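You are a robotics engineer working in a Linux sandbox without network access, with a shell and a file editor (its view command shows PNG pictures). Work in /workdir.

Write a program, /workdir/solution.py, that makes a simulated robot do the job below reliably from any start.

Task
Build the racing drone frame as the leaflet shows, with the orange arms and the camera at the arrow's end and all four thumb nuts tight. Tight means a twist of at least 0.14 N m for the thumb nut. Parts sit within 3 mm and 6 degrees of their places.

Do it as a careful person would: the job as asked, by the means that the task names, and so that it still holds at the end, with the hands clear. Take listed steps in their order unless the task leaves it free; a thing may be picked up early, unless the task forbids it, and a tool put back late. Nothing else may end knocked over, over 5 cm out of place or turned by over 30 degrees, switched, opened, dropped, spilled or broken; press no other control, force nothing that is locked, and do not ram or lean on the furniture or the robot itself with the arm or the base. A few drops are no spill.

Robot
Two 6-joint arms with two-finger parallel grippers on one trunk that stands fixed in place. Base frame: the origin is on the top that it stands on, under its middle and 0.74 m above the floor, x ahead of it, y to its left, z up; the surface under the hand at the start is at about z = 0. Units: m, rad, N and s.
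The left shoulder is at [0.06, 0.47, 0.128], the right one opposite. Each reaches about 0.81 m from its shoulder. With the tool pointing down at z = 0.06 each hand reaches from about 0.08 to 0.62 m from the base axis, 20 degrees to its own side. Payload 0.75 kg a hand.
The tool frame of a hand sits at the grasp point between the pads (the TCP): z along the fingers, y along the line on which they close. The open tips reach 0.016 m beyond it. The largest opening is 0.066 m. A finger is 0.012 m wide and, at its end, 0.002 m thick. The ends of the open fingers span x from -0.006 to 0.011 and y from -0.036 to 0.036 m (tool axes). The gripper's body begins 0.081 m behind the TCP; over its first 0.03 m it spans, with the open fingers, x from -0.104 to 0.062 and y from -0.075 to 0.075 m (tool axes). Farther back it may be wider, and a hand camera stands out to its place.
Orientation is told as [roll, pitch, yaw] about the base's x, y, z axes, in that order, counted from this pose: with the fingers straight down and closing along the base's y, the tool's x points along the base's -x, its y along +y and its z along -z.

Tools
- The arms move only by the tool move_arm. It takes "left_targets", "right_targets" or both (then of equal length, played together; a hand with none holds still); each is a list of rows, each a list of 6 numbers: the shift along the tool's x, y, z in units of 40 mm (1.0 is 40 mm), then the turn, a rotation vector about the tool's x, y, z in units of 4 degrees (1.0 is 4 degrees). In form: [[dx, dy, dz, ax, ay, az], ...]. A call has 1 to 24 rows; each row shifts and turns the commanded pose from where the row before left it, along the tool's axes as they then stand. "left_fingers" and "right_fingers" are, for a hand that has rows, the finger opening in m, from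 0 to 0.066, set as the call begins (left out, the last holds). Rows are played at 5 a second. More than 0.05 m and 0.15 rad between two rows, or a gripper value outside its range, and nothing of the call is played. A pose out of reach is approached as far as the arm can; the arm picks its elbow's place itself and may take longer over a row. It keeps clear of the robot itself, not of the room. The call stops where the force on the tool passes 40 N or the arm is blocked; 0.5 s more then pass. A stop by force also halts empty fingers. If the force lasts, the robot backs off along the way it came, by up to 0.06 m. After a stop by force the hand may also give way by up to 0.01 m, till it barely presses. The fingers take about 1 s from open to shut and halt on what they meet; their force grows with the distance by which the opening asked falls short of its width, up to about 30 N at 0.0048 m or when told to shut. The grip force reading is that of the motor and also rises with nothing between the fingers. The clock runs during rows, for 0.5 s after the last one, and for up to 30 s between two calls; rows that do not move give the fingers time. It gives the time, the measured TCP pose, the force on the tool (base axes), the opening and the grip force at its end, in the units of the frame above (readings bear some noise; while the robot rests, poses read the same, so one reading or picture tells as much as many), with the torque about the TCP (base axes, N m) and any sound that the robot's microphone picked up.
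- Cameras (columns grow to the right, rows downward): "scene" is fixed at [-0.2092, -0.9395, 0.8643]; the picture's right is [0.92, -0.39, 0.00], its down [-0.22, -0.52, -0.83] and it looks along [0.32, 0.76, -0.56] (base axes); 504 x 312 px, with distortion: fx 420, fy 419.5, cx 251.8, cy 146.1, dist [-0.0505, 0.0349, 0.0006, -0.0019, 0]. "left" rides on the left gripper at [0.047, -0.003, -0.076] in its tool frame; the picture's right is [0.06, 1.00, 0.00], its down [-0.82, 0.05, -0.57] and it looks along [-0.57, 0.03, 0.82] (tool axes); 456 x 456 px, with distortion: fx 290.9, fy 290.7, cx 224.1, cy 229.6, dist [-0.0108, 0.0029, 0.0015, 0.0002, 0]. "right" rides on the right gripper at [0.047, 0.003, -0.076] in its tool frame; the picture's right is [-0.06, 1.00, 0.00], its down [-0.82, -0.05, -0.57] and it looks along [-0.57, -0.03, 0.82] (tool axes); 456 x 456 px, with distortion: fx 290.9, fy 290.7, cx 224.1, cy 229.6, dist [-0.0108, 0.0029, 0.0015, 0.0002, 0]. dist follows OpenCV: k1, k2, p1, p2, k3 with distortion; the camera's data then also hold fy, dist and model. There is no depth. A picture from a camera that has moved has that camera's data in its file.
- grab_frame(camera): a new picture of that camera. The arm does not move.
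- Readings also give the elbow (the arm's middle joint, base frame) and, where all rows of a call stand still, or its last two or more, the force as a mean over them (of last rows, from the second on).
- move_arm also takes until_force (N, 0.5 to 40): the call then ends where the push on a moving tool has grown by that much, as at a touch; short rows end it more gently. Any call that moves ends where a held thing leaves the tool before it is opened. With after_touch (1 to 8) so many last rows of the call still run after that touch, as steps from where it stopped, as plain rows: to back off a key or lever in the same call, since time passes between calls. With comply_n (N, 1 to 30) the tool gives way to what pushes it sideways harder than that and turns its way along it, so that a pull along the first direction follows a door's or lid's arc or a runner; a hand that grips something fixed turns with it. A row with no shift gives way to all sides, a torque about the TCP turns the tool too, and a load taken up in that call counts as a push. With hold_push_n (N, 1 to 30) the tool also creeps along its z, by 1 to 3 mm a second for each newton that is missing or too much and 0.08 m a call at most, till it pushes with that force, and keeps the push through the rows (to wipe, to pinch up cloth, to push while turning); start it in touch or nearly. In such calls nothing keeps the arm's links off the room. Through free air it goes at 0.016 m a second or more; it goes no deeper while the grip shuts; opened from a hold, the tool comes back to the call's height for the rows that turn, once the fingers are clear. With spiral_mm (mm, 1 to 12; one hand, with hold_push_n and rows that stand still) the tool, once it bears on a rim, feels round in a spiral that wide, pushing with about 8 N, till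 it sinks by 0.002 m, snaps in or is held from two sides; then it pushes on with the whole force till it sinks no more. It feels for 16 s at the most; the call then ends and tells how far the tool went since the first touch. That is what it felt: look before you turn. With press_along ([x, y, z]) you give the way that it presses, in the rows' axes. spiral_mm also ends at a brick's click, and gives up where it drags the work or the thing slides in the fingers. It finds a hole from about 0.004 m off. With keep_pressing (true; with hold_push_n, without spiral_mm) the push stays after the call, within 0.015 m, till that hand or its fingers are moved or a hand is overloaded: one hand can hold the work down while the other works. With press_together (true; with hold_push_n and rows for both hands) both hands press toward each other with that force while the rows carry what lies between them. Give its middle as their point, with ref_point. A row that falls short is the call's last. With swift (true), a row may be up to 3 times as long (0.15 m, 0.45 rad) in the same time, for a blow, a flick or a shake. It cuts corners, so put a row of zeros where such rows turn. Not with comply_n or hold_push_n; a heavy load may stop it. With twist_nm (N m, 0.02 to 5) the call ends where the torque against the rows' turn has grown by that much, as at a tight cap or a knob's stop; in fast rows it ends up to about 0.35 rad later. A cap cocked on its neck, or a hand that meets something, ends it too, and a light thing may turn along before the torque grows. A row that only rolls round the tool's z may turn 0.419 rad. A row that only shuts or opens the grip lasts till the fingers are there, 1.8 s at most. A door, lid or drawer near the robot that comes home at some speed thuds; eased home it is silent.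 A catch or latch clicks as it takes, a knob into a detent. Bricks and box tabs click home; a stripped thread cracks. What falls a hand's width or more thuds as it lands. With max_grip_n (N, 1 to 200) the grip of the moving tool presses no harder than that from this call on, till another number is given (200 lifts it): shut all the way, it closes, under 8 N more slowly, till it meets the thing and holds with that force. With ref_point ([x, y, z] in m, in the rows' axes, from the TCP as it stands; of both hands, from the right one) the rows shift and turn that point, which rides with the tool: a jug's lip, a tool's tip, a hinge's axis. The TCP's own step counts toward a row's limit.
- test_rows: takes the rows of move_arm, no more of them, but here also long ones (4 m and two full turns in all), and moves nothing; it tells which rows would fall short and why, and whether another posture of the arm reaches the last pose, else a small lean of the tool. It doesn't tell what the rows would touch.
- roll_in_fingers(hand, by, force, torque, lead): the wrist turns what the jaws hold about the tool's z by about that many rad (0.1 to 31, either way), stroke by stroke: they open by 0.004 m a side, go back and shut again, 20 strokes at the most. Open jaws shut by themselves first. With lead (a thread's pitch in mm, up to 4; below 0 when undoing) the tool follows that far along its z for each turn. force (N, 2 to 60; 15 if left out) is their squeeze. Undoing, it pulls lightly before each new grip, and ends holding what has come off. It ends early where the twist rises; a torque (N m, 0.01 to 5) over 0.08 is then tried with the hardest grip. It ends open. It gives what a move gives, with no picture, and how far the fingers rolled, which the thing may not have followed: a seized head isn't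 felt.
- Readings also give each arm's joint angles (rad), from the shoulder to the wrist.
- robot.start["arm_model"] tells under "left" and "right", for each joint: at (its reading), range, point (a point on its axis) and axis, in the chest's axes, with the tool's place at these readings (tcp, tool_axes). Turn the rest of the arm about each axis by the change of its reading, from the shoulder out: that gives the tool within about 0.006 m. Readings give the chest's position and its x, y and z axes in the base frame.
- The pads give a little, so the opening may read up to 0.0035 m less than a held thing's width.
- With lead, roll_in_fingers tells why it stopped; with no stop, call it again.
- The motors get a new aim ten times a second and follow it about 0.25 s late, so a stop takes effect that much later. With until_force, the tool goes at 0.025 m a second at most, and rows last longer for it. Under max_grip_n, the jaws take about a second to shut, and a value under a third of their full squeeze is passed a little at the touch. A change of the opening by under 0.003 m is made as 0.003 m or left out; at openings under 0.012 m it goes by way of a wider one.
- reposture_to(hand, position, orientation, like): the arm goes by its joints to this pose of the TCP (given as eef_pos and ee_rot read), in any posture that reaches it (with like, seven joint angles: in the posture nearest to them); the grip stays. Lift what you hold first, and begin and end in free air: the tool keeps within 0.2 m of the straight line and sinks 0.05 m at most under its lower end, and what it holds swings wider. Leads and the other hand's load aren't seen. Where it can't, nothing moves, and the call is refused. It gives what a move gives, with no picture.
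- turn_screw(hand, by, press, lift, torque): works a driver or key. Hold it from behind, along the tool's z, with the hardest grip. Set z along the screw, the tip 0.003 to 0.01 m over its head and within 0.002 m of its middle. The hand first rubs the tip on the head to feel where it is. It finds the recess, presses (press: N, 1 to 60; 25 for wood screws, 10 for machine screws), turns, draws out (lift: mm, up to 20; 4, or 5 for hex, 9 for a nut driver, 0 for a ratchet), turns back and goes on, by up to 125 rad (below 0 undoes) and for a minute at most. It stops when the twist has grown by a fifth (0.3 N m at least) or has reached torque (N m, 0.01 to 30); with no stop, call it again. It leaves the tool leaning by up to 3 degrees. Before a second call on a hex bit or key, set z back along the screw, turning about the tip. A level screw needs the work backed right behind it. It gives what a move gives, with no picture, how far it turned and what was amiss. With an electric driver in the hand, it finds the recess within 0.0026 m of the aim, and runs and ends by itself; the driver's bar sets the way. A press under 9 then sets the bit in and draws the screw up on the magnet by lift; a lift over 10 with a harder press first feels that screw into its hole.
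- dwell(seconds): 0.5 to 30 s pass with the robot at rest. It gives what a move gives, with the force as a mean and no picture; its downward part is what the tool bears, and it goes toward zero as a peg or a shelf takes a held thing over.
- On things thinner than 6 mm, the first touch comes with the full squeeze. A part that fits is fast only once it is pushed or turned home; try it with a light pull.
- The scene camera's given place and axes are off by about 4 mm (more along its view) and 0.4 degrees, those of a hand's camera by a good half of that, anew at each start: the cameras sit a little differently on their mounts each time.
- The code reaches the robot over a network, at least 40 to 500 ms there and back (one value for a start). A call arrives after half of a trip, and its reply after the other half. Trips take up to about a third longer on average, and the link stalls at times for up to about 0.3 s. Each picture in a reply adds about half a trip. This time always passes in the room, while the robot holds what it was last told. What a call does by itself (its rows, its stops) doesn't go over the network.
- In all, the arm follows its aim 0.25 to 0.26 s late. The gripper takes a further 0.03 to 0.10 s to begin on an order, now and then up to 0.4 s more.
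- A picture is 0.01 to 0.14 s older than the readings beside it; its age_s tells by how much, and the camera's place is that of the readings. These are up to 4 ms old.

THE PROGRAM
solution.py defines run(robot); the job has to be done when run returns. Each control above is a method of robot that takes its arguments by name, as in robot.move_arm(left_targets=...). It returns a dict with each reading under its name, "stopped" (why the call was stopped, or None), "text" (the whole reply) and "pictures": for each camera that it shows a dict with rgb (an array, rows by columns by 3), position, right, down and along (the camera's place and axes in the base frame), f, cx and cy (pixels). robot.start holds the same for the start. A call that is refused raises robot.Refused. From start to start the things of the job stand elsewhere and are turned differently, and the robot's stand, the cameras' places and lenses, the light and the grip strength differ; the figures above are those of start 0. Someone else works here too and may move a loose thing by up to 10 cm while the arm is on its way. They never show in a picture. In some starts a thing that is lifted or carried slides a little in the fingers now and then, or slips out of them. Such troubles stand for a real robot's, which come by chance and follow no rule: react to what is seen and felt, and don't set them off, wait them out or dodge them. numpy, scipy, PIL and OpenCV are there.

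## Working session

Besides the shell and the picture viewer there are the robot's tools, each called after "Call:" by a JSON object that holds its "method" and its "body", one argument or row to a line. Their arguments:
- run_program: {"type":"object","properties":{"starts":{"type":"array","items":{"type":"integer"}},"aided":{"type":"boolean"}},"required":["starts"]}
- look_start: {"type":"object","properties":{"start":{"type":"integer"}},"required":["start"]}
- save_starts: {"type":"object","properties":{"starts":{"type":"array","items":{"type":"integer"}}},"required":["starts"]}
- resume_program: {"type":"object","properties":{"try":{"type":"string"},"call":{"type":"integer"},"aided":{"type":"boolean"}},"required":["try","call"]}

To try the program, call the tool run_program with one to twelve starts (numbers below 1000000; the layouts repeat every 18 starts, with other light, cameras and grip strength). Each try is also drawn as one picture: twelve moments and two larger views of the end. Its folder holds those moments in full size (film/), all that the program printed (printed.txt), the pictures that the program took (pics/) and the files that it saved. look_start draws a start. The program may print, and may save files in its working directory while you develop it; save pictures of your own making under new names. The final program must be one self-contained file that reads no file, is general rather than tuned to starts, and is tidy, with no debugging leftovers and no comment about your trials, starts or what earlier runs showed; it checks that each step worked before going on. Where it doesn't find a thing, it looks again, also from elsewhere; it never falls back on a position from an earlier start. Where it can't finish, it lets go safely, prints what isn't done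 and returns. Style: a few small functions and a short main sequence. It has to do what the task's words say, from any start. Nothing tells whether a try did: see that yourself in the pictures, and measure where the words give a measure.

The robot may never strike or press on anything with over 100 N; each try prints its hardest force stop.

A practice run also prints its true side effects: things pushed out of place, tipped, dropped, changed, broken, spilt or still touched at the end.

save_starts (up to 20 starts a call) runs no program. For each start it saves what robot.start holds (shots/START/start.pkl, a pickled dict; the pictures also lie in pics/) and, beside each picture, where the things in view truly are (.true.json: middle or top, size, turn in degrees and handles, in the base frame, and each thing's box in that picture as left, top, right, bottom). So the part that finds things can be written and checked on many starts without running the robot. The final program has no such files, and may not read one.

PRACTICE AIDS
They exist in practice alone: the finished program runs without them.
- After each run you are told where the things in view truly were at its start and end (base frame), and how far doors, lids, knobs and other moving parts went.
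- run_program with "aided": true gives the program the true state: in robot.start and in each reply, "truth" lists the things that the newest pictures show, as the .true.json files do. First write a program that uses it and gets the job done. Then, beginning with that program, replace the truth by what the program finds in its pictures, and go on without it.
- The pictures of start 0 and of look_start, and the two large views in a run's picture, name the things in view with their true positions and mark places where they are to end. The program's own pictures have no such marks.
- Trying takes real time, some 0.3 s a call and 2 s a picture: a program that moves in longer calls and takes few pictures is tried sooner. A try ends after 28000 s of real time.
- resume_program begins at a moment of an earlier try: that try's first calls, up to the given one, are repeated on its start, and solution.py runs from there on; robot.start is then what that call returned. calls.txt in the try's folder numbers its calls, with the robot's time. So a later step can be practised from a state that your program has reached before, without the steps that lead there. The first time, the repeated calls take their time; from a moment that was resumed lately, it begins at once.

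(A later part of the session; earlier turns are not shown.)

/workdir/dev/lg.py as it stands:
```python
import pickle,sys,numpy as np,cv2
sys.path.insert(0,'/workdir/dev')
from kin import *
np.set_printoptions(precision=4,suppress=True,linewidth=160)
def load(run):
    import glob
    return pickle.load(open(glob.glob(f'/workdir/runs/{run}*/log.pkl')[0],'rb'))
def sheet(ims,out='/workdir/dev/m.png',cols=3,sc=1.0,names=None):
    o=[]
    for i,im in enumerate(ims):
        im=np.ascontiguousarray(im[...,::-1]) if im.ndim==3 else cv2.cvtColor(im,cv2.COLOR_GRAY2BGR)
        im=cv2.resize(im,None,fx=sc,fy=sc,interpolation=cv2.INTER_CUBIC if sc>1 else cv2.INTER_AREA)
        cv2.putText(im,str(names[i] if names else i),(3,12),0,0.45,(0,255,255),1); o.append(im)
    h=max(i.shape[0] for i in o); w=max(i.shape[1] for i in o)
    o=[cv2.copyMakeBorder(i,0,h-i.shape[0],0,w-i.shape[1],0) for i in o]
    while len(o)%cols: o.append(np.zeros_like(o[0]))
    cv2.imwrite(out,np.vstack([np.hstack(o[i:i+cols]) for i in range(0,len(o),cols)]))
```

Call:
{"method": "run_program", "body": {
  "starts": [100,101,102,103,104,105,106,107,108],
  "aided": true
}}

```text
start 100: the program ran to its end; ended at 57 s after 27 calls; force stops 0; side effects: none; picture: runs/009_start100/film.png
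truly, at the start (base frame, m): bottom plate middle [0.422, 0.137, 0.025], turned 127.0 degrees; motor arm middle [0.164, 0.306, 0.021], turned 106.0 degrees; motor arm middle [0.249, 0.297, 0.021], turned -74.0 degrees; motor arm middle [0.386, 0.422, 0.021], turned -101.0 degrees; motor arm middle [0.49, 0.353, 0.021], turned 85.0 degrees; camera deck middle [0.447, -0.066, 0.011], turned 24.0 degrees; top plate middle [0.199, 0.073, 0.008], turned 123.0 degrees; spacer middle [0.302, 0.017, 0.012], turned -168.0 degrees; spacer middle [0.304, -0.03, 0.012], turned 47.0 degrees; spacer middle [0.45, -0.207, 0.012], turned -93.0 degrees; spacer middle [0.28, 0.085, 0.012], turned -79.0 degrees; thumb nut middle [0.209, -0.151, 0.007], turned 39.0 degrees; thumb nut middle [0.31, -0.073, 0.007], turned -119.0 degrees; thumb nut middle [0.252, -0.176, 0.007], turned -87.0 degrees; thumb nut middle [0.547, -0.102, 0.007], turned -90.0 degrees; push-on propeller middle [0.361, -0.285, 0.008], turned -98.0 degrees
truly, at the end (base frame, m): bottom plate middle [0.422, 0.137, 0.025], turned 127.0 degrees; motor arm middle [0.164, 0.306, 0.021], turned 106.0 degrees; motor arm middle [0.249, 0.297, 0.021], turned -74.0 degrees; motor arm middle [0.386, 0.422, 0.021], turned -101.0 degrees; motor arm middle [0.49, 0.353, 0.021], turned 85.0 degrees; camera deck middle [0.447, -0.066, 0.011], turned 24.0 degrees; top plate middle [0.199, 0.073, 0.008], turned 123.0 degrees; spacer middle [0.302, 0.017, 0.012], turned -168.0 degrees; spacer middle [0.304, -0.03, 0.012], turned 47.0 degrees; spacer middle [0.45, -0.207, 0.012], turned -93.0 degrees; spacer middle [0.28, 0.085, 0.012], turned -79.0 degrees; thumb nut middle [0.209, -0.151, 0.007], turned 39.0 degrees;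 thumb nut middle [0.31, -0.073, 0.007], turned -119.0 degrees; thumb nut middle [0.252, -0.176, 0.007], turned -87.0 degrees; thumb nut middle [0.547, -0.102, 0.007], turned -90.0 degrees; propeller duct middle [0.286, -0.4, 0.013], turned -90.0 degrees
calls 27 pics 10 real 32 cpu 1

start 101: the program ran to its end; ended at 53 s after 27 calls; force stops 0; side effects: none; picture: runs/009_start101/film.png
truly, at the start (base frame, m): bottom plate middle [0.376, 0.178, 0.025], turned 113.0 degrees; motor arm middle [0.197, 0.315, 0.021], turned 108.0 degrees; motor arm middle [0.269, 0.376, 0.021], turned -97.0 degrees; motor arm middle [0.35, 0.384, 0.021], turned -101.0 degrees; motor arm middle [0.445, 0.4, 0.021], turned 121.0 degrees; camera deck middle [0.309, -0.053, 0.011], turned -166.0 degrees; top plate middle [0.201, 0.101, 0.008], turned -136.0 degrees; spacer middle [0.404, 0.072, 0.012], turned 115.0 degrees; spacer middle [0.185, -0.278, 0.012], turned -70.0 degrees; spacer middle [0.462, 0.081, 0.012], turned -150.0 degrees; spacer middle [0.474, 0.122, 0.012], turned 67.0 degrees; thumb nut middle [0.193, -0.056, 0.007], turned 96.0 degrees; thumb nut middle [0.25, -0.165, 0.007], turned -95.0 degrees; thumb nut middle [0.428, -0.108, 0.007], turned -73.0 degrees; thumb nut middle [0.494, -0.115, 0.007], turned -71.0 degrees; racing frame leaflet middle [0.616, 0.169, 0.133], turned -88.0 degrees
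truly, at the end (base frame, m): bottom plate middle [0.376, 0.178, 0.025], turned 113.0 degrees; motor arm middle [0.197, 0.315, 0.021], turned 108.0 degrees; motor arm middle [0.269, 0.376, 0.021], turned -97.0 degrees; motor arm middle [0.35, 0.384, 0.021], turned -101.0 degrees; motor arm middle [0.445, 0.4, 0.021], turned 121.0 degrees; camera deck middle [0.309, -0.053, 0.011], turned -166.0 degrees; top plate middle [0.201, 0.101, 0.008], turned -136.0 degrees; spacer middle [0.404, 0.072, 0.012], turned 115.0 degrees; spacer middle [0.185, -0.278, 0.012], turned -70.0 degrees; spacer middle [0.462, 0.081, 0.012], turned -150.0 degrees; spacer middle [0.474, 0.122, 0.012], turned 67.0 degrees; thumb nut middle [0.193, -0.056, 0.007], turned 96.0 degrees; thumb nut middle [0.25, -0.165, 0.007], turned -95.0 degrees; thumb nut middle [0.428, -0.108, 0.007], turned -73.0 degrees; thumb nut middle [0.494, -0.115, 0.007], turned -71.0 degrees; propeller duct middle [0.286, -0.4, 0.013], turned -90.0 degrees
calls 27 pics 10 real 34 cpu 1

start 102: the program ran to its end; ended at 55 s after 27 calls; force stops 0; side effects: none; picture: runs/009_start102/film.png
truly, at the start (base frame, m): bottom plate middle [0.307, 0.092, 0.025], turned 35.0 degrees; motor arm middle [0.135, 0.289, 0.021], turned 119.0 degrees; motor arm middle [0.237, 0.332, 0.021], turned -84.0 degrees; motor arm middle [0.339, 0.339, 0.021], turned -89.0 degrees; motor arm middle [0.411, 0.32, 0.021], turned 81.0 degrees; camera deck middle [0.299, -0.095, 0.011], turned -92.0 degrees; top plate middle [0.175, -0.035, 0.008], turned 9.0 degrees; spacer middle [0.434, 0.15, 0.012], turned 58.0 degrees; spacer middle [0.417, -0.053, 0.012], turned 119.0 degrees; spacer middle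 [0.516, -0.314, 0.012], turned -137.0 degrees; spacer middle [0.212, -0.143, 0.012], turned -28.0 degrees; thumb nut middle [0.288, -0.309, 0.007], turned 8.0 degrees; thumb nut middle [0.165, -0.276, 0.007], turned -133.0 degrees; thumb nut middle [0.281, -0.203, 0.007], turned -116.0 degrees; thumb nut middle [0.376, -0.183, 0.007], turned 122.0 degrees; racing frame leaflet middle [0.562, 0.049, 0.133], turned -89.0 degrees
truly, at the end (base frame, m): bottom plate middle [0.307, 0.092, 0.025], turned 35.0 degrees; motor arm middle [0.135, 0.289, 0.021], turned 119.0 degrees; motor arm middle [0.237, 0.332, 0.021], turned -84.0 degrees; motor arm middle [0.339, 0.339, 0.021], turned -89.0 degrees; motor arm middle [0.411, 0.32, 0.021], turned 81.0 degrees; camera deck middle [0.299, -0.095, 0.011], turned -92.0 degrees; top plate middle [0.175, -0.035, 0.008], turned 9.0 degrees; spacer middle [0.434, 0.15, 0.012], turned 58.0 degrees; spacer middle [0.417, -0.053, 0.012], turned 119.0 degrees; spacer middle [0.516, -0.314, 0.012], turned -137.0 degrees; spacer middle [0.212, -0.143, 0.012], turned -28.0 degrees; thumb nut middle [0.288, -0.309, 0.007], turned 8.0 degrees; thumb nut middle [0.165, -0.276, 0.007], turned -133.0 degrees; thumb nut middle [0.281, -0.203, 0.007], turned -116.0 degrees; thumb nut middle [0.376, -0.183, 0.007], turned 122.0 degrees; propeller duct middle [0.236, -0.5, 0.013], turned -90.0 degrees
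calls 27 pics 10 real 39 cpu 1

start 103: the program ran to its end; ended at 53 s after 27 calls; force stops 0; side effects: none; picture: runs/009_start103/film.png
truly, at the start (base frame, m): bottom plate middle [0.363, 0.095, 0.025], turned 99.0 degrees; motor arm middle [0.109, 0.305, 0.021], turned 124.0 degrees; motor arm middle [0.233, 0.409, 0.021], turned -85.0 degrees; motor arm middle [0.299, 0.425, 0.021], turned -78.0 degrees; motor arm middle [0.364, 0.274, 0.021], turned 62.0 degrees; camera deck middle [0.324, -0.041, 0.011], turned -78.0 degrees; top plate middle [0.179, 0.001, 0.008], turned -10.0 degrees; spacer middle [0.207, 0.123, 0.012], turned -115.0 degrees; spacer middle [0.355, -0.136, 0.012], turned 103.0 degrees; spacer middle [0.069, -0.089, 0.012], turned -72.0 degrees; thumb nut middle [0.212, -0.16, 0.007], turned -4.0 degrees; thumb nut middle [0.182, -0.117, 0.007], turned -140.0 degrees; thumb nut middle [0.281, -0.138, 0.007], turned -55.0 degrees; thumb nut middle [0.319, -0.205, 0.007], turned -35.0 degrees; racing frame leaflet middle [0.542, 0.168, 0.133], turned -90.0 degrees; push-on propeller middle [0.311, -0.285, 0.008], turned -98.0 degrees
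truly, at the end (base frame, m): bottom plate middle [0.363, 0.095, 0.025], turned 99.0 degrees; motor arm middle [0.109, 0.305, 0.021], turned 124.0 degrees; motor arm middle [0.233, 0.409, 0.021], turned -85.0 degrees; motor arm middle [0.299, 0.425, 0.021], turned -78.0 degrees; motor arm middle [0.364, 0.274, 0.021], turned 62.0 degrees; camera deck middle [0.324, -0.041, 0.011], turned -78.0 degrees; top plate middle [0.179, 0.001, 0.008], turned -10.0 degrees; spacer middle [0.207, 0.123, 0.012], turned -115.0 degrees; spacer middle [0.355, -0.136, 0.012], turned 103.0 degrees; spacer middle [0.069, -0.089, 0.012], turned -72.0 degrees; spacer middle [0.222, 0.267, 0.012], turned -119.0 degrees; thumb nut middle [0.212, -0.16, 0.007], turned -4.0 degrees; thumb nut middle [0.182, -0.117, 0.007], turned -140.0 degrees; thumb nut middle [0.281, -0.138, 0.007], turned -55.0 degrees; thumb nut middle [0.319, -0.205, 0.007], turned -35.0 degrees; propeller duct middle [0.236, -0.4, 0.013], turned -90.0 degrees
calls 27 pics 10 real 34 cpu 1

start 104: the program ran to its end; ended at 59 s after 27 calls; force stops 0; side effects: none; picture: runs/009_start104/film.png
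truly, at the start (base frame, m): bottom plate middle [0.375, 0.022, 0.025], turned 155.0 degrees; motor arm middle [0.117, 0.232, 0.021], turned 118.0 degrees; motor arm middle [0.233, 0.22, 0.021], turned -80.0 degrees; motor arm middle [0.337, 0.203, 0.021], turned -98.0 degrees; motor arm middle [0.427, 0.261, 0.021], turned 90.0 degrees; camera deck middle [0.194, 0.072, 0.011], turned 124.0 degrees; top plate middle [0.202, -0.15, 0.008], turned -108.0 degrees; spacer middle [0.5, -0.196, 0.012], turned 137.0 degrees; spacer middle [0.187, -0.269, 0.012], turned 161.0 degrees; spacer middle [0.182, -0.022, 0.012], turned 142.0 degrees; spacer middle [0.112, -0.148, 0.012], turned 133.0 degrees; thumb nut middle [0.089, -0.188, 0.007], turned -72.0 degrees; thumb nut middle [0.323, -0.142, 0.007], turned -101.0 degrees; thumb nut middle [0.235, -0.255, 0.007], turned -111.0 degrees; thumb nut middle [0.286, -0.268, 0.007], turned -109.0 degrees; racing frame leaflet middle [0.57, 0.134, 0.133], turned -88.0 degrees
truly, at the end (base frame, m): bottom plate middle [0.375, 0.022, 0.025], turned 155.0 degrees; motor arm middle [0.117, 0.232, 0.021], turned 118.0 degrees; motor arm middle [0.233, 0.22, 0.021], turned -80.0 degrees; motor arm middle [0.337, 0.203, 0.021], turned -98.0 degrees; motor arm middle [0.427, 0.261, 0.021], turned 90.0 degrees; camera deck middle [0.194, 0.072, 0.011], turned 124.0 degrees; top plate middle [0.202, -0.15, 0.008], turned -108.0 degrees; spacer middle [0.187, -0.269, 0.012], turned 161.0 degrees; spacer middle [0.182, -0.022, 0.012], turned 142.0 degrees; spacer middle [0.112, -0.148, 0.012], turned 133.0 degrees; thumb nut middle [0.089, -0.188, 0.007], turned -72.0 degrees; thumb nut middle [0.235, -0.255, 0.007], turned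 -111.0 degrees; thumb nut middle [0.286, -0.268, 0.007], turned -109.0 degrees; propeller duct middle [0.236, -0.5, 0.013], turned -90.0 degrees; push-on propeller middle [0.253, -0.385, 0.008], turned -95.0 degrees; push-on propeller middle [0.311, -0.385, 0.008], turned -98.0 degrees
calls 27 pics 10 real 34 cpu 1

start 105: the program ran to its end; ended at 56 s after 27 calls; force stops 0; side effects: none; picture: runs/009_start105/film.png
truly, at the start (base frame, m): bottom plate middle [0.236, 0.065, 0.025], turned -15.0 degrees; motor arm middle [0.189, 0.231, 0.021], turned 126.0 degrees; motor arm middle [0.315, 0.237, 0.021], turned -112.0 degrees; motor arm middle [0.391, 0.243, 0.021], turned -83.0 degrees; motor arm middle [0.455, 0.27, 0.021], turned 89.0 degrees; camera deck middle [0.413, -0.101, 0.011], turned 15.0 degrees; top plate middle [0.127, -0.198, 0.008], turned 12.0 degrees; spacer middle [0.601, -0.216, 0.012], turned 114.0 degrees; spacer middle [0.306, -0.073, 0.012], turned -147.0 degrees; spacer middle [0.426, 0.098, 0.012], turned 149.0 degrees; spacer middle [0.396, -0.204, 0.012], turned 103.0 degrees; thumb nut middle [0.29, -0.133, 0.007], turned -98.0 degrees; thumb nut middle [0.285, -0.266, 0.007], turned -60.0 degrees; thumb nut middle [0.354, -0.215, 0.007], turned -77.0 degrees; thumb nut middle [0.305, -0.195, 0.007], turned -86.0 degrees; racing frame leaflet middle [0.62, 0.059, 0.133], turned -93.0 degrees
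truly, at the end (base frame, m): bottom plate middle [0.236, 0.065, 0.025], turned -15.0 degrees; motor arm middle [0.189, 0.231, 0.021], turned 126.0 degrees; motor arm middle [0.315, 0.237, 0.021], turned -112.0 degrees; motor arm middle [0.391, 0.243, 0.021], turned -83.0 degrees; motor arm middle [0.455, 0.27, 0.021], turned 89.0 degrees; camera deck middle [0.413, -0.101, 0.011], turned 15.0 degrees; top plate middle [0.127, -0.198, 0.008], turned 12.0 degrees; spacer middle [0.601, -0.216, 0.012], turned 114.0 degrees; spacer middle [0.306, -0.073, 0.012], turned -147.0 degrees; spacer middle [0.426, 0.098, 0.012], turned 149.0 degrees; spacer middle [0.396, -0.204, 0.012], turned 103.0 degrees; thumb nut middle [0.29, -0.133, 0.007], turned -98.0 degrees; thumb nut middle [0.285, -0.266, 0.007], turned -60.0 degrees; thumb nut middle [0.354, -0.215, 0.007], turned -77.0 degrees; thumb nut middle [0.305, -0.195, 0.007], turned -86.0 degrees; propeller duct middle [0.286, -0.5, 0.013], turned -90.0 degrees
calls 27 pics 10 real 38 cpu 1

start 106: the program ran to its end; ended at 52 s after 27 calls; force stops 0; side effects: none; picture: runs/009_start106/film.png
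truly, at the start (base frame, m): bottom plate middle [0.445, -0.218, 0.025], turned 157.0 degrees; motor arm middle [0.19, 0.146, 0.021], turned 116.0 degrees; motor arm middle [0.319, 0.255, 0.021], turned -105.0 degrees; motor arm middle [0.39, 0.252, 0.021], turned -90.0 degrees; motor arm middle [0.455, 0.22, 0.021], turned 78.0 degrees; camera deck middle [0.401, -0.036, 0.011], turned -37.0 degrees; top plate middle [0.211, -0.02, 0.008], turned -60.0 degrees; spacer middle [0.176, -0.418, 0.012], turned -36.0 degrees; spacer middle [0.316, -0.14, 0.012], turned 153.0 degrees; spacer middle [0.468, -0.361, 0.012], turned 93.0 degrees; spacer middle [0.14, -0.256, 0.012], turned 77.0 degrees; thumb nut middle [0.079, -0.214, 0.007], turned -154.0 degrees; thumb nut middle [0.293, -0.329, 0.007], turned -129.0 degrees; thumb nut middle [0.329, -0.186, 0.007], turned -129.0 degrees; thumb nut middle [0.306, -0.282, 0.007], turned -104.0 degrees; push-on propeller middle [0.303, -0.435, 0.008], turned -95.0 degrees
truly, at the end (base frame, m): bottom plate middle [0.445, -0.218, 0.025], turned 157.0 degrees; motor arm middle [0.19, 0.146, 0.021], turned 116.0 degrees; motor arm middle [0.319, 0.255, 0.021], turned -105.0 degrees; motor arm middle [0.39, 0.252, 0.021], turned -90.0 degrees; motor arm middle [0.455, 0.22, 0.021], turned 78.0 degrees; camera deck middle [0.401, -0.036, 0.011], turned -37.0 degrees; top plate middle [0.211, -0.02, 0.008], turned -60.0 degrees; spacer middle [0.176, -0.418, 0.012], turned -36.0 degrees; spacer middle [0.316, -0.14, 0.012], turned 153.0 degrees; spacer middle [0.468, -0.361, 0.012], turned 93.0 degrees; spacer middle [0.14, -0.256, 0.012], turned 77.0 degrees; thumb nut middle [0.079, -0.214, 0.007], turned -154.0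 degrees; thumb nut middle [0.293, -0.329, 0.007], turned -129.0 degrees; thumb nut middle [0.329, -0.186, 0.007], turned -129.0 degrees; thumb nut middle [0.306, -0.282, 0.007], turned -104.0 degrees; push-on propeller middle [0.245, -0.435, 0.008], turned -84.0 degrees
calls 27 pics 10 real 36 cpu 1

start 107: the program ran to its end; ended at 57 s after 27 calls; force stops 0; side effects: none; picture: runs/009_start107/film.png
truly, at the start (base frame, m): bottom plate middle [0.333, 0.083, 0.025], turned 122.0 degrees; motor arm middle [0.189, 0.222, 0.021], turned 79.0 degrees; motor arm middle [0.276, 0.236, 0.021], turned -106.0 degrees; motor arm middle [0.368, 0.289, 0.021], turned -103.0 degrees; motor arm middle [0.483, 0.268, 0.021], turned 96.0 degrees; camera deck middle [0.47, 0.111, 0.011], turned 177.0 degrees; top plate middle [0.247, -0.125, 0.008], turned -137.0 degrees; spacer middle [0.485, -0.009, 0.012], turned -10.0 degrees; spacer middle [0.436, -0.103, 0.012], turned -87.0 degrees; spacer middle [0.288, -0.244, 0.012], turned -105.0 degrees; spacer middle [0.279, -0.012, 0.012], turned -137.0 degrees; thumb nut middle [0.118, -0.188, 0.007], turned -104.0 degrees; thumb nut middle [0.44, -0.176, 0.007], turned -91.0 degrees; thumb nut middle [0.427, -0.269, 0.007], turned -88.0 degrees; thumb nut middle [0.369, -0.122, 0.007], turned 13.0 degrees; push-on propeller middle [0.361, -0.385, 0.008], turned -98.0 degrees
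truly, at the end (base frame, m): bottom plate middle [0.333, 0.083, 0.025], turned 122.0 degrees; motor arm middle [0.189, 0.222, 0.021], turned 79.0 degrees; motor arm middle [0.276, 0.236, 0.021], turned -106.0 degrees; motor arm middle [0.368, 0.289, 0.021], turned -103.0 degrees; motor arm middle [0.483, 0.268, 0.021], turned 96.0 degrees; camera deck middle [0.47, 0.111, 0.011], turned 177.0 degrees; top plate middle [0.247, -0.125, 0.008], turned -137.0 degrees; spacer middle [0.485, -0.009, 0.012], turned -10.0 degrees; spacer middle [0.436, -0.103, 0.012], turned -87.0 degrees; spacer middle [0.288, -0.244, 0.012], turned -105.0 degrees; spacer middle [0.279, -0.012, 0.012], turned -137.0 degrees; thumb nut middle [0.118, -0.188, 0.007], turned -104.0 degrees; thumb nut middle [0.44, -0.176, 0.007], turned -91.0 degrees; thumb nut middle [0.427, -0.269, 0.007], turned -88.0 degrees; thumb nut middle [0.369, -0.122, 0.007], turned 13.0 degrees; propeller duct middle [0.286, -0.5, 0.013], turned -90.0 degrees
calls 27 pics 10 real 38 cpu 1

start 108: the program ran to its end; ended at 58 s after 27 calls; force stops 0; side effects: none; picture: runs/009_start108/film.png
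truly, at the start (base frame, m): bottom plate middle [0.113, 0.211, 0.025], turned -11.0 degrees; motor arm middle [0.209, 0.285, 0.021], turned 86.0 degrees; motor arm middle [0.282, 0.319, 0.021], turned -92.0 degrees; motor arm middle [0.336, 0.325, 0.021], turned -95.0 degrees; motor arm middle [0.395, 0.321, 0.021], turned 92.0 degrees; camera deck middle [0.33, 0.119, 0.011], turned 147.0 degrees; top plate middle [0.176, 0.032, 0.008], turned 46.0 degrees; spacer middle [0.465, -0.285, 0.012], turned -144.0 degrees; spacer middle [0.372, -0.208, 0.012], turned 68.0 degrees; spacer middle [0.11, -0.155, 0.012], turned 154.0 degrees; spacer middle [0.16, -0.132, 0.012], turned 109.0 degrees; thumb nut middle [0.155, -0.167, 0.007], turned -90.0 degrees; thumb nut middle [0.329, -0.207, 0.007], turned -123.0 degrees; thumb nut middle [0.329, -0.25, 0.007], turned -89.0 degrees; thumb nut middle [0.4, -0.165, 0.007], turned -113.0 degrees; racing frame leaflet middle [0.604, 0.063, 0.133], turned -92.0 degrees
truly, at the end (base frame, m): bottom plate middle [0.113, 0.211, 0.025], turned -11.0 degrees; motor arm middle [0.209, 0.285, 0.021], turned 86.0 degrees; motor arm middle [0.282, 0.319, 0.021], turned -92.0 degrees; motor arm middle [0.336, 0.325, 0.021], turned -95.0 degrees; motor arm middle [0.395, 0.321, 0.021], turned 92.0 degrees; camera deck middle [0.33, 0.119, 0.011], turned 147.0 degrees; top plate middle [0.176, 0.032, 0.008], turned 46.0 degrees; spacer middle [0.372, -0.208, 0.012], turned 68.0 degrees; thumb nut middle [0.329, -0.207, 0.007], turned -123.0 degrees; thumb nut middle [0.329, -0.25, 0.007], turned -89.0 degrees; thumb nut middle [0.4, -0.165, 0.007], turned -113.0 degrees; propeller duct middle [0.286, -0.5, 0.013], turned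 -90.0 degrees; push-on propeller middle [0.245, -0.385, 0.008], turned -84.0 degrees; push-on propeller middle [0.303, -0.385, 0.008], turned -95.0 degrees; push-on propeller middle [0.361, -0.385, 0.008], turned -98.0 degrees; propeller duct middle [0.414, -0.5, 0.013], turned -90.0 degrees
calls 27 pics 10 real 35 cpu 1
```

```bash
cd /workdir/dev; cat > t6.py <<'E'
from eng import *
ims=[]
for n in range(100,109):
    st,L=pickle.load(open(f'../runs/009_start{n}/log.pkl','rb')); P=[list(e[2]['pictures'].values())[0]['rgb'] for e in L if e[0]=='grab_frame']
    ims+=[P[[1,2,4,3][n%4]],P[[6,7,8,9][n%4]]]
    o=[]
    for p in(P[2],P[7]):
        hsv=cv2.cvtColor(p,cv2.COLOR_RGB2HSV); m=(abs(hsv[...,0]-107.)<10)&(hsv[...,1]>70)&(hsv[...,2]>90); o.append(np.median(p[m],0))
    print(n,o)
sheet(ims,cols=5,sc=0.8)
E
python3 t6.py
```

```text
100 [array([ 99., 143., 195.]), array([102., 147., 202.])]
101 [array([103., 140., 183.]), array([114., 155., 205.])]
102 [array([ 98., 136., 180.]), array([102., 149., 207.])]
103 [array([ 86., 122., 169.]), array([ 82., 121., 172.])]
104 [array([ 92., 136., 180.]), array([105., 154., 211.])]
105 [array([ 85., 122., 167.]), array([ 83., 122., 168.])]
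106 [array([ 99., 143., 195.]), array([103., 151., 206.])]
107 [array([ 83., 136., 202.]), array([ 99., 141., 194.])]
108 [array([114., 159., 215.]), array([121., 170., 231.])]
```

View /workdir/dev/m.png

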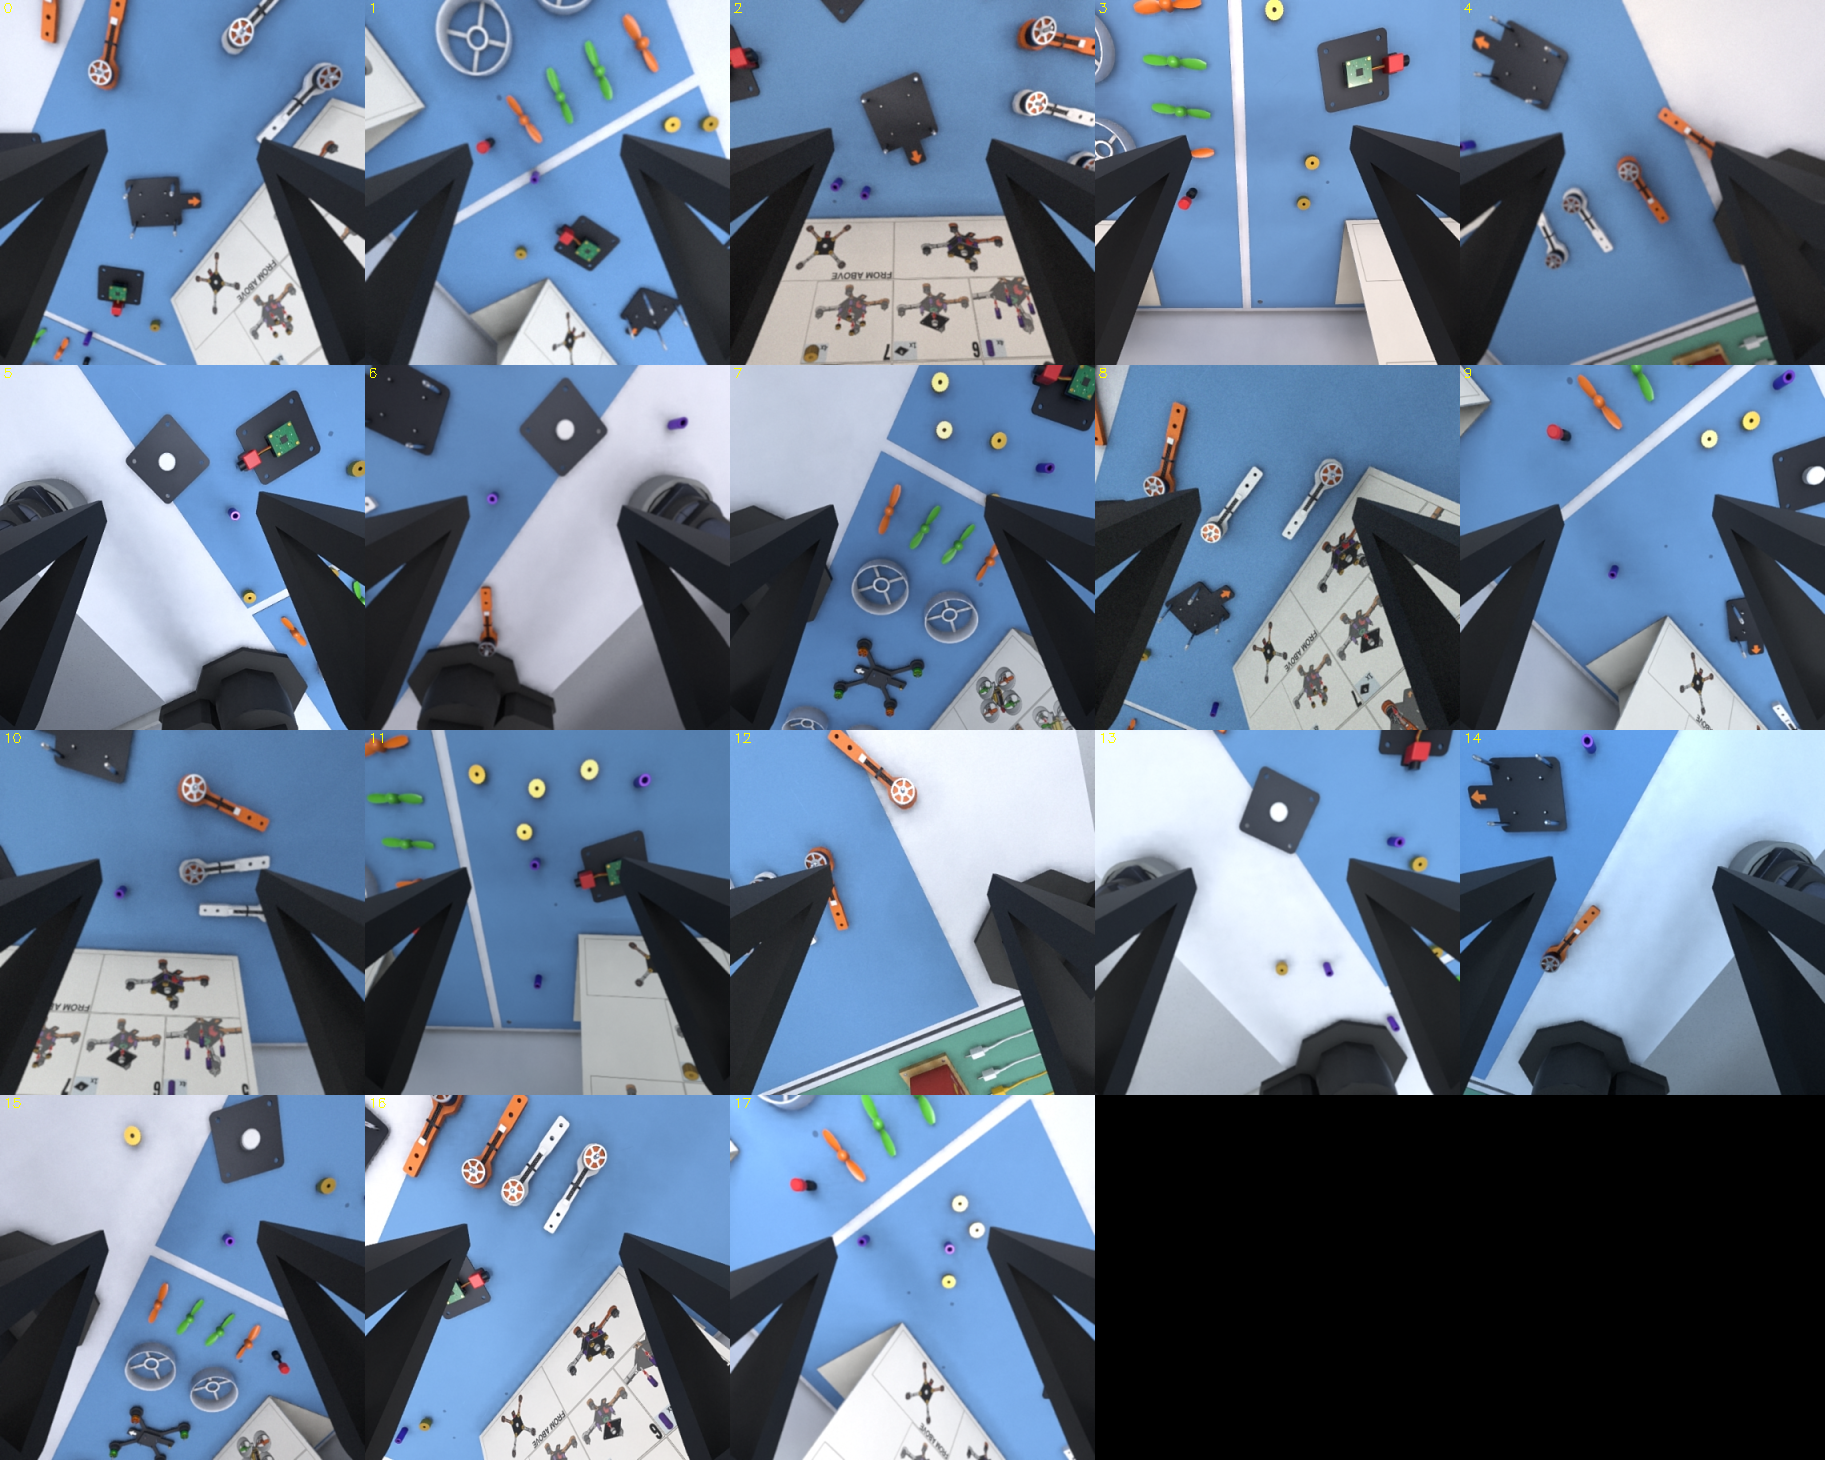

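```bash
cd /workdir; ls; ls src dev runs; wc -l src/*.py dev/*.py; cat src/a_shapes.py
```

```text
dev
pics
runs
shots
solution.py
src
start0
dev:
_all.py
base.py
eng.py
eng0.py
g1.py
g2.py
g3.py
g4.py
g5.py
g6.py
g_deck.pkl
g_orange.pkl
g_plate.pkl
g_top.pkl
jd.npy
kin.py
layouts.py
lg.py
m.png
m2.png
m_bot.png
m_cam.png
m_deck.png
m_ora.png
m_orange.png
m_plate.png
m_small.png
m_spa.png
m_thu.png
m_top.png
mont.py
p1.py
p2.py
p3.py
p4.py
p5.py
q1.py
rec.py
rep.pkl
scenes0.png
scenes1.png
scenes2.png
t1.py
t2.py
t3.py
t4.py
t5.py
t6.py
v1.py
v2.py
v3.py
v4.py
v5.py
v6.py
v7.py
v8.py

runs:
002_start1
003_start0
004_start2
005_start2
006_start5
007_start2
007_start20
008_start3
008_start8
009_start100
009_start101
009_start102
009_start103
009_start104
009_start105
009_start106
009_start107
009_start108

src:
a_shapes.py
b_vision.py
c_filter.py
d_hand.py
   213 src/a_shapes.py
   142 src/b_vision.py
   142 src/c_filter.py
    73 src/d_hand.py
   570 dev/_all.py
    32 dev/base.py
    37 dev/eng.py
   129 dev/eng0.py
    12 dev/g1.py
    19 dev/g2.py
    15 dev/g3.py
    43 dev/g4.py
    37 dev/g5.py
    28 dev/g6.py
    31 dev/kin.py
    12 dev/layouts.py
    17 dev/lg.py
    11 dev/mont.py
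    20 dev/p1.py
    28 dev/p2.py
    25 dev/p3.py
    21 dev/p4.py
    20 dev/p5.py
     9 dev/q1.py
    13 dev/rec.py
    27 dev/t1.py
    21 dev/t2.py
    47 dev/t3.py
    19 dev/t4.py
    31 dev/t5.py
    10 dev/t6.py
     5 dev/v1.py
     9 dev/v2.py
    27 dev/v3.py
    21 dev/v4.py
    14 dev/v5.py
    18 dev/v6.py
    15 dev/v7.py
     7 dev/v8.py
  1970 total
"""Builds the racing drone frame with two arms and their hand cameras.

Each part has a small solid model. The models are fitted to the edges in the pictures, and one
Kalman filter keeps the parts' poses together with the errors of the arms and camera mounts.
Lengths are in mm, angles in rad, poses are 4x4 matrices, twists are (shift, rotation vector).
"""
from collections import namedtuple

import cv2
import numpy as np
from numpy import pi
from numpy.linalg import inv, norm
from scipy.spatial.transform import Rotation


class Trouble(Exception):
    """A step can't be finished."""


# ---------------------------------------------------------------------------------- poses

def pose(x=0, y=0, z=0, rx=0, ry=0, rz=0):
    T = np.eye(4)
    T[:3, :3] = cv2.Rodrigues(np.array([rx, ry, rz], float))[0]
    T[:3, 3] = x, y, z
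    return T


def twist(T):
    return np.r_[T[:3, 3], Rotation.from_matrix(T[:3, :3]).as_rotvec()]


def adjoint(T):
    R = T[:3, :3]
    return np.block([[R, np.cross(T[:3, 3], R, axis=0)], [0 * R, R]])


def apply(T, points):
    return points @ T[:3, :3].T + T[:3, 3]


def nudged(T, step):
    """The pose shifted, and turned about its own origin, along its parent's axes."""
    moved = pose(0, 0, 0, *step[3:]) @ T
    moved[:3, 3] = T[:3, 3] + step[:3]
    return moved


def unit(vectors):
    return vectors / (norm(vectors, axis=-1, keepdims=True) + 1e-9)


DOWN = pose(ry=pi)


# ---------------------------------------------------------------------------------- shapes

COLOURS = {  # rough looks of faces that point up and sideways
    'ground': ((95, 140, 195), (95, 140, 195)), 'dark': ((52, 52, 58), (35, 35, 42)),
    'orange': ((215, 115, 50), (125, 60, 30)), 'white': ((205, 210, 220), (125, 130, 145)),
    'green': ((50, 130, 80), (30, 60, 45)), 'red': ((200, 50, 55), (120, 30, 38)),
    'purple': ((130, 60, 190), (50, 35, 140)), 'brass': ((200, 160, 60), (95, 92, 50)),
    'steel': ((190, 190, 195), (160, 160, 168)), 'mirror': ((60, 68, 85), (55, 65, 85))}

Solid = namedtuple('Solid', 'colour low high holes')


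def solid(colour, outline, z0, z1, top=None, holes=()):
    """A convex frustum between two anticlockwise outlines, with upright holes (x, y, radius)."""
    level = np.ones(len(outline))
    return Solid(colour, np.c_[outline, z0 * level], np.c_[outline if top is None else top, z1 * level],
                 np.reshape(holes, (-1, 3)))


def disc(radius, x=0, y=0, sides=24):
    angles = (np.arange(sides) + 0.5) * 2 * pi / sides
    return (x, y) + radius * (1 + (pi / sides) ** 2 / 3) * np.c_[np.cos(angles), np.sin(angles)]


def box(x0, x1, y0, y1, radius=0):
    corners = np.array([(x1, y1), (x0, y1), (x0, y0), (x1, y0)], float)
    if not radius:
        return corners
    arcs = disc(radius, sides=16)
    return np.repeat(corners, 4, axis=0) - np.sign(arcs) * np.abs(arcs).max() + arcs


def strip(*stations):
    """An outline that is symmetric about x, from (x, half width) pairs."""
    return np.array([(x, -w) for x, w in stations] + [(x, w) for x, w in stations[::-1]], float)


def placed(solids, T):
    """The solids shifted and turned about z."""
    return [Solid(s.colour, apply(T, s.low), apply(T, s.high),
                  np.c_[apply(T, s.holes * (1, 1, 0))[:, :2], s.holes[:, 2]]) for s in solids]


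def wall_normals(s):
    along = np.roll(s.low + s.high, -1, axis=0) - s.low - s.high
    return unit(np.cross(along, s.high - s.low))


def edge_samples(s):
    """Rows of point, direction, the normals of both faces, spacing and whether it is a top rim."""
    walls, up = wall_normals(s), np.array([0, 0, 1.])
    edges = []
    for i, wall in enumerate(walls):
        j = (i + 1) % len(walls)
        edges += [(s.high[i], s.high[j], wall, up, 1), (s.low[i], s.low[j], wall, -up, 0),
                  (s.low[j], s.high[j], wall, walls[j], 0)]
    for x, y, radius in s.holes:
        ring = solid('', disc(radius, x, y, 16), s.low[0, 2], s.high[0, 2])
        for i, wall in enumerate(np.roll(wall_normals(ring), 1, axis=0)):
            edges += [(ring.high[i - 1], ring.high[i], -wall, up, 1), (ring.low[i - 1], ring.low[i], -wall, -up, 0)]
    rows = []
    for a, b, face, other_face, rim in edges:
        count = int(norm(b - a) / max(2, norm(b - a) / 60)) + 1
        shared = np.r_[unit(b - a), face, other_face, norm(b - a) / count, rim]
        rows.append(np.c_[np.linspace(a, b, 2 * count + 1)[1::2], np.tile(shared, (count, 1))])
    return np.vstack(rows)


class Shape:
    """A rigid set of solids. Only edges within `trusted` of the origin are used for fitting."""

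    def __init__(self, solids, trusted=np.inf):
        self.solids = solids
        self.corners = np.vstack([np.r_[s.low, s.high] for s in solids])
        edges = np.vstack([edge_samples(s) for s in solids])
        self.edges = edges[norm(edges[:, :2], axis=1) < trusted]
        self.planes, self.balls = [], []
        for s in solids:
            normals = np.r_[wall_normals(s), [(0, 0, -1), (0, 0, 1)]]
            self.planes.append((normals, (normals * np.r_[s.low, s.low[:1], s.high[:1]]).sum(1)))
            corners = np.r_[s.low, s.high]
            self.balls.append(np.r_[corners.mean(0), norm(corners - corners.mean(0), axis=1).max()])
        self.balls = np.array(self.balls)

    def cast(self, eye, rays):
        """For unit rays from the eye: the distance, solid and face normal of the first hit."""
        depth, index, normal = np.full(len(rays), np.inf), np.full(len(rays), -1), np.zeros((len(rays), 3))
        to_ball = self.balls[:, :3] - eye
        near = (to_ball ** 2).sum(1) - (rays @ to_ball.T) ** 2 < self.balls[:, 3] ** 2
        for k in np.flatnonzero(near.any(0)):
            i = np.flatnonzero(near[:, k])
            normals, offsets = self.planes[k]
            slope = rays[i] @ normals.T + 1e-12
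            crossing = (offsets - normals @ eye) / slope
            entries = np.where(slope < 0, crossing, -np.inf)
            enter, leave = entries.max(1), np.where(slope > 0, crossing, np.inf).min(1)
            face = normals[entries.argmax(1)]
            hit = (0 < enter) & (enter < leave) & (enter < depth[i])
            for x, y, radius in self.solids[k].holes:
                first, last = (norm((eye + t[:, None] * rays[i])[:, :2] - (x, y), axis=1) < radius
                               for t in (enter, leave))
                hit &= ~(first & last)
                face[first] = 0
            depth[i[hit]], index[i[hit]], normal[i[hit]] = enter[hit], k, face[hit]
        return depth, index, normal


CORNERS = np.array([(1, 1), (1, -1), (-1, -1), (-1, 1)])
BOLTS = 32 * CORNERS
BOLT_TIP = 50
SQUARE = box(-42.05, 42.05, -42.05, 42.05, 7.5)
PLATE = solid('dark', SQUARE, 0, 2, holes=np.c_[BOLTS, [2.8] * 4])


def bottom_plate():
    """The arrow points along x."""
    solids = [solid('dark', SQUARE, 1.1, 4), solid('dark', box(30, 74.1, -13.1, 13.1, 5), 1.1, 4),
              solid('orange', strip((54, 3.1), (62, 3.1)), 4, 4.2), solid('orange', strip((62, 8.3), (72.2, 0.1)), 4, 4.2)]
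    for bolt in BOLTS:
        shank = disc(2.45, *bolt, 12)
        solids += [solid('mirror', shank, 4, 40.3), solid('steel', shank, 40.3, 45.5),
                   solid('steel', shank, 45.5, 48.8, disc(1.2, *bolt, 12))]
    return solids


def motor_arm(colour):
    """The origin is under the bolt hole, x runs to the motor."""
    motor = disc(13.5, 79.2)
    return [solid(colour, strip((-26.1, 6.3), (-24.4, 8), (12.4, 8), (21.7, 6.6)), 0, 8, holes=[(0, 0, 2.75), (-18.1, 0, 2.4)]),
            solid(colour, strip((21.7, 6.6), (57.8, 6.6)), 0, 8),
            solid(colour, strip((57.8, 6.6), (68.3, 15), (88, 15), (95.9, 6.2)), 0, 8),
            solid('white', strip((15.4, 3.7), (21.9, 3.7)), 8, 10.4), solid('dark', strip((21.9, 3), (66, 3)), 8, 8.6),
            solid('dark', strip((40.8, 6.9), (44.1, 6.9)), 0, 9), solid('dark', motor, 8, 24.5),
            solid('steel', motor, 24.5, 25.5), solid('steel', disc(2.3, 79.2, 0, 8), 25.5, 40)]


def camera_deck():
    """The camera looks along x."""
    boards = box(-15.05, 15.05, -15.05, 15.05)
    return [PLATE, solid('dark', boards, 2, 17.7), solid('green', boards, 17.7, 19.2),
            solid('red', box(34.2, 52.1, -9.3, 9.3, 2), 3.5, 20.4), solid('dark', box(52.1, 60.3, -5.1, 5.1), 8.7, 16.6)]


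def finger(opening, side):
    """One finger in the tool frame."""
    sections = [box(-30.6, 23, 7.9, 36), box(-2.2, 7.5, -0.1, 2)]
    root, tip = ((outline + (0, opening / 2))[::side] * (1, side) for outline in sections)
    return solid('dark', root, -62, 15.9, tip)


SHAPES = {
    'bottom plate': Shape(bottom_plate()), 'orange arm': Shape(motor_arm('orange')),
    'white arm': Shape(motor_arm('white')), 'camera deck': Shape(camera_deck()),
    'top plate': Shape([PLATE, solid('white', disc(11), 2, 14)]),
    'spacer': Shape([solid('purple', disc(6), 0.6, 23.4, holes=[(0, 0, 2.7)])]),
    'thumb nut': Shape([solid('dark', disc(7.4), 0, 3, holes=[(0, 0, 2.3)]),
                        solid('brass', disc(9.7), 3, 13, holes=[(0, 0, 2.3)])]),
    'leaflet': Shape([solid('white', box(-96, 96, -210, 210), 0, 265, box(50, 56, -210, 210))])}
```

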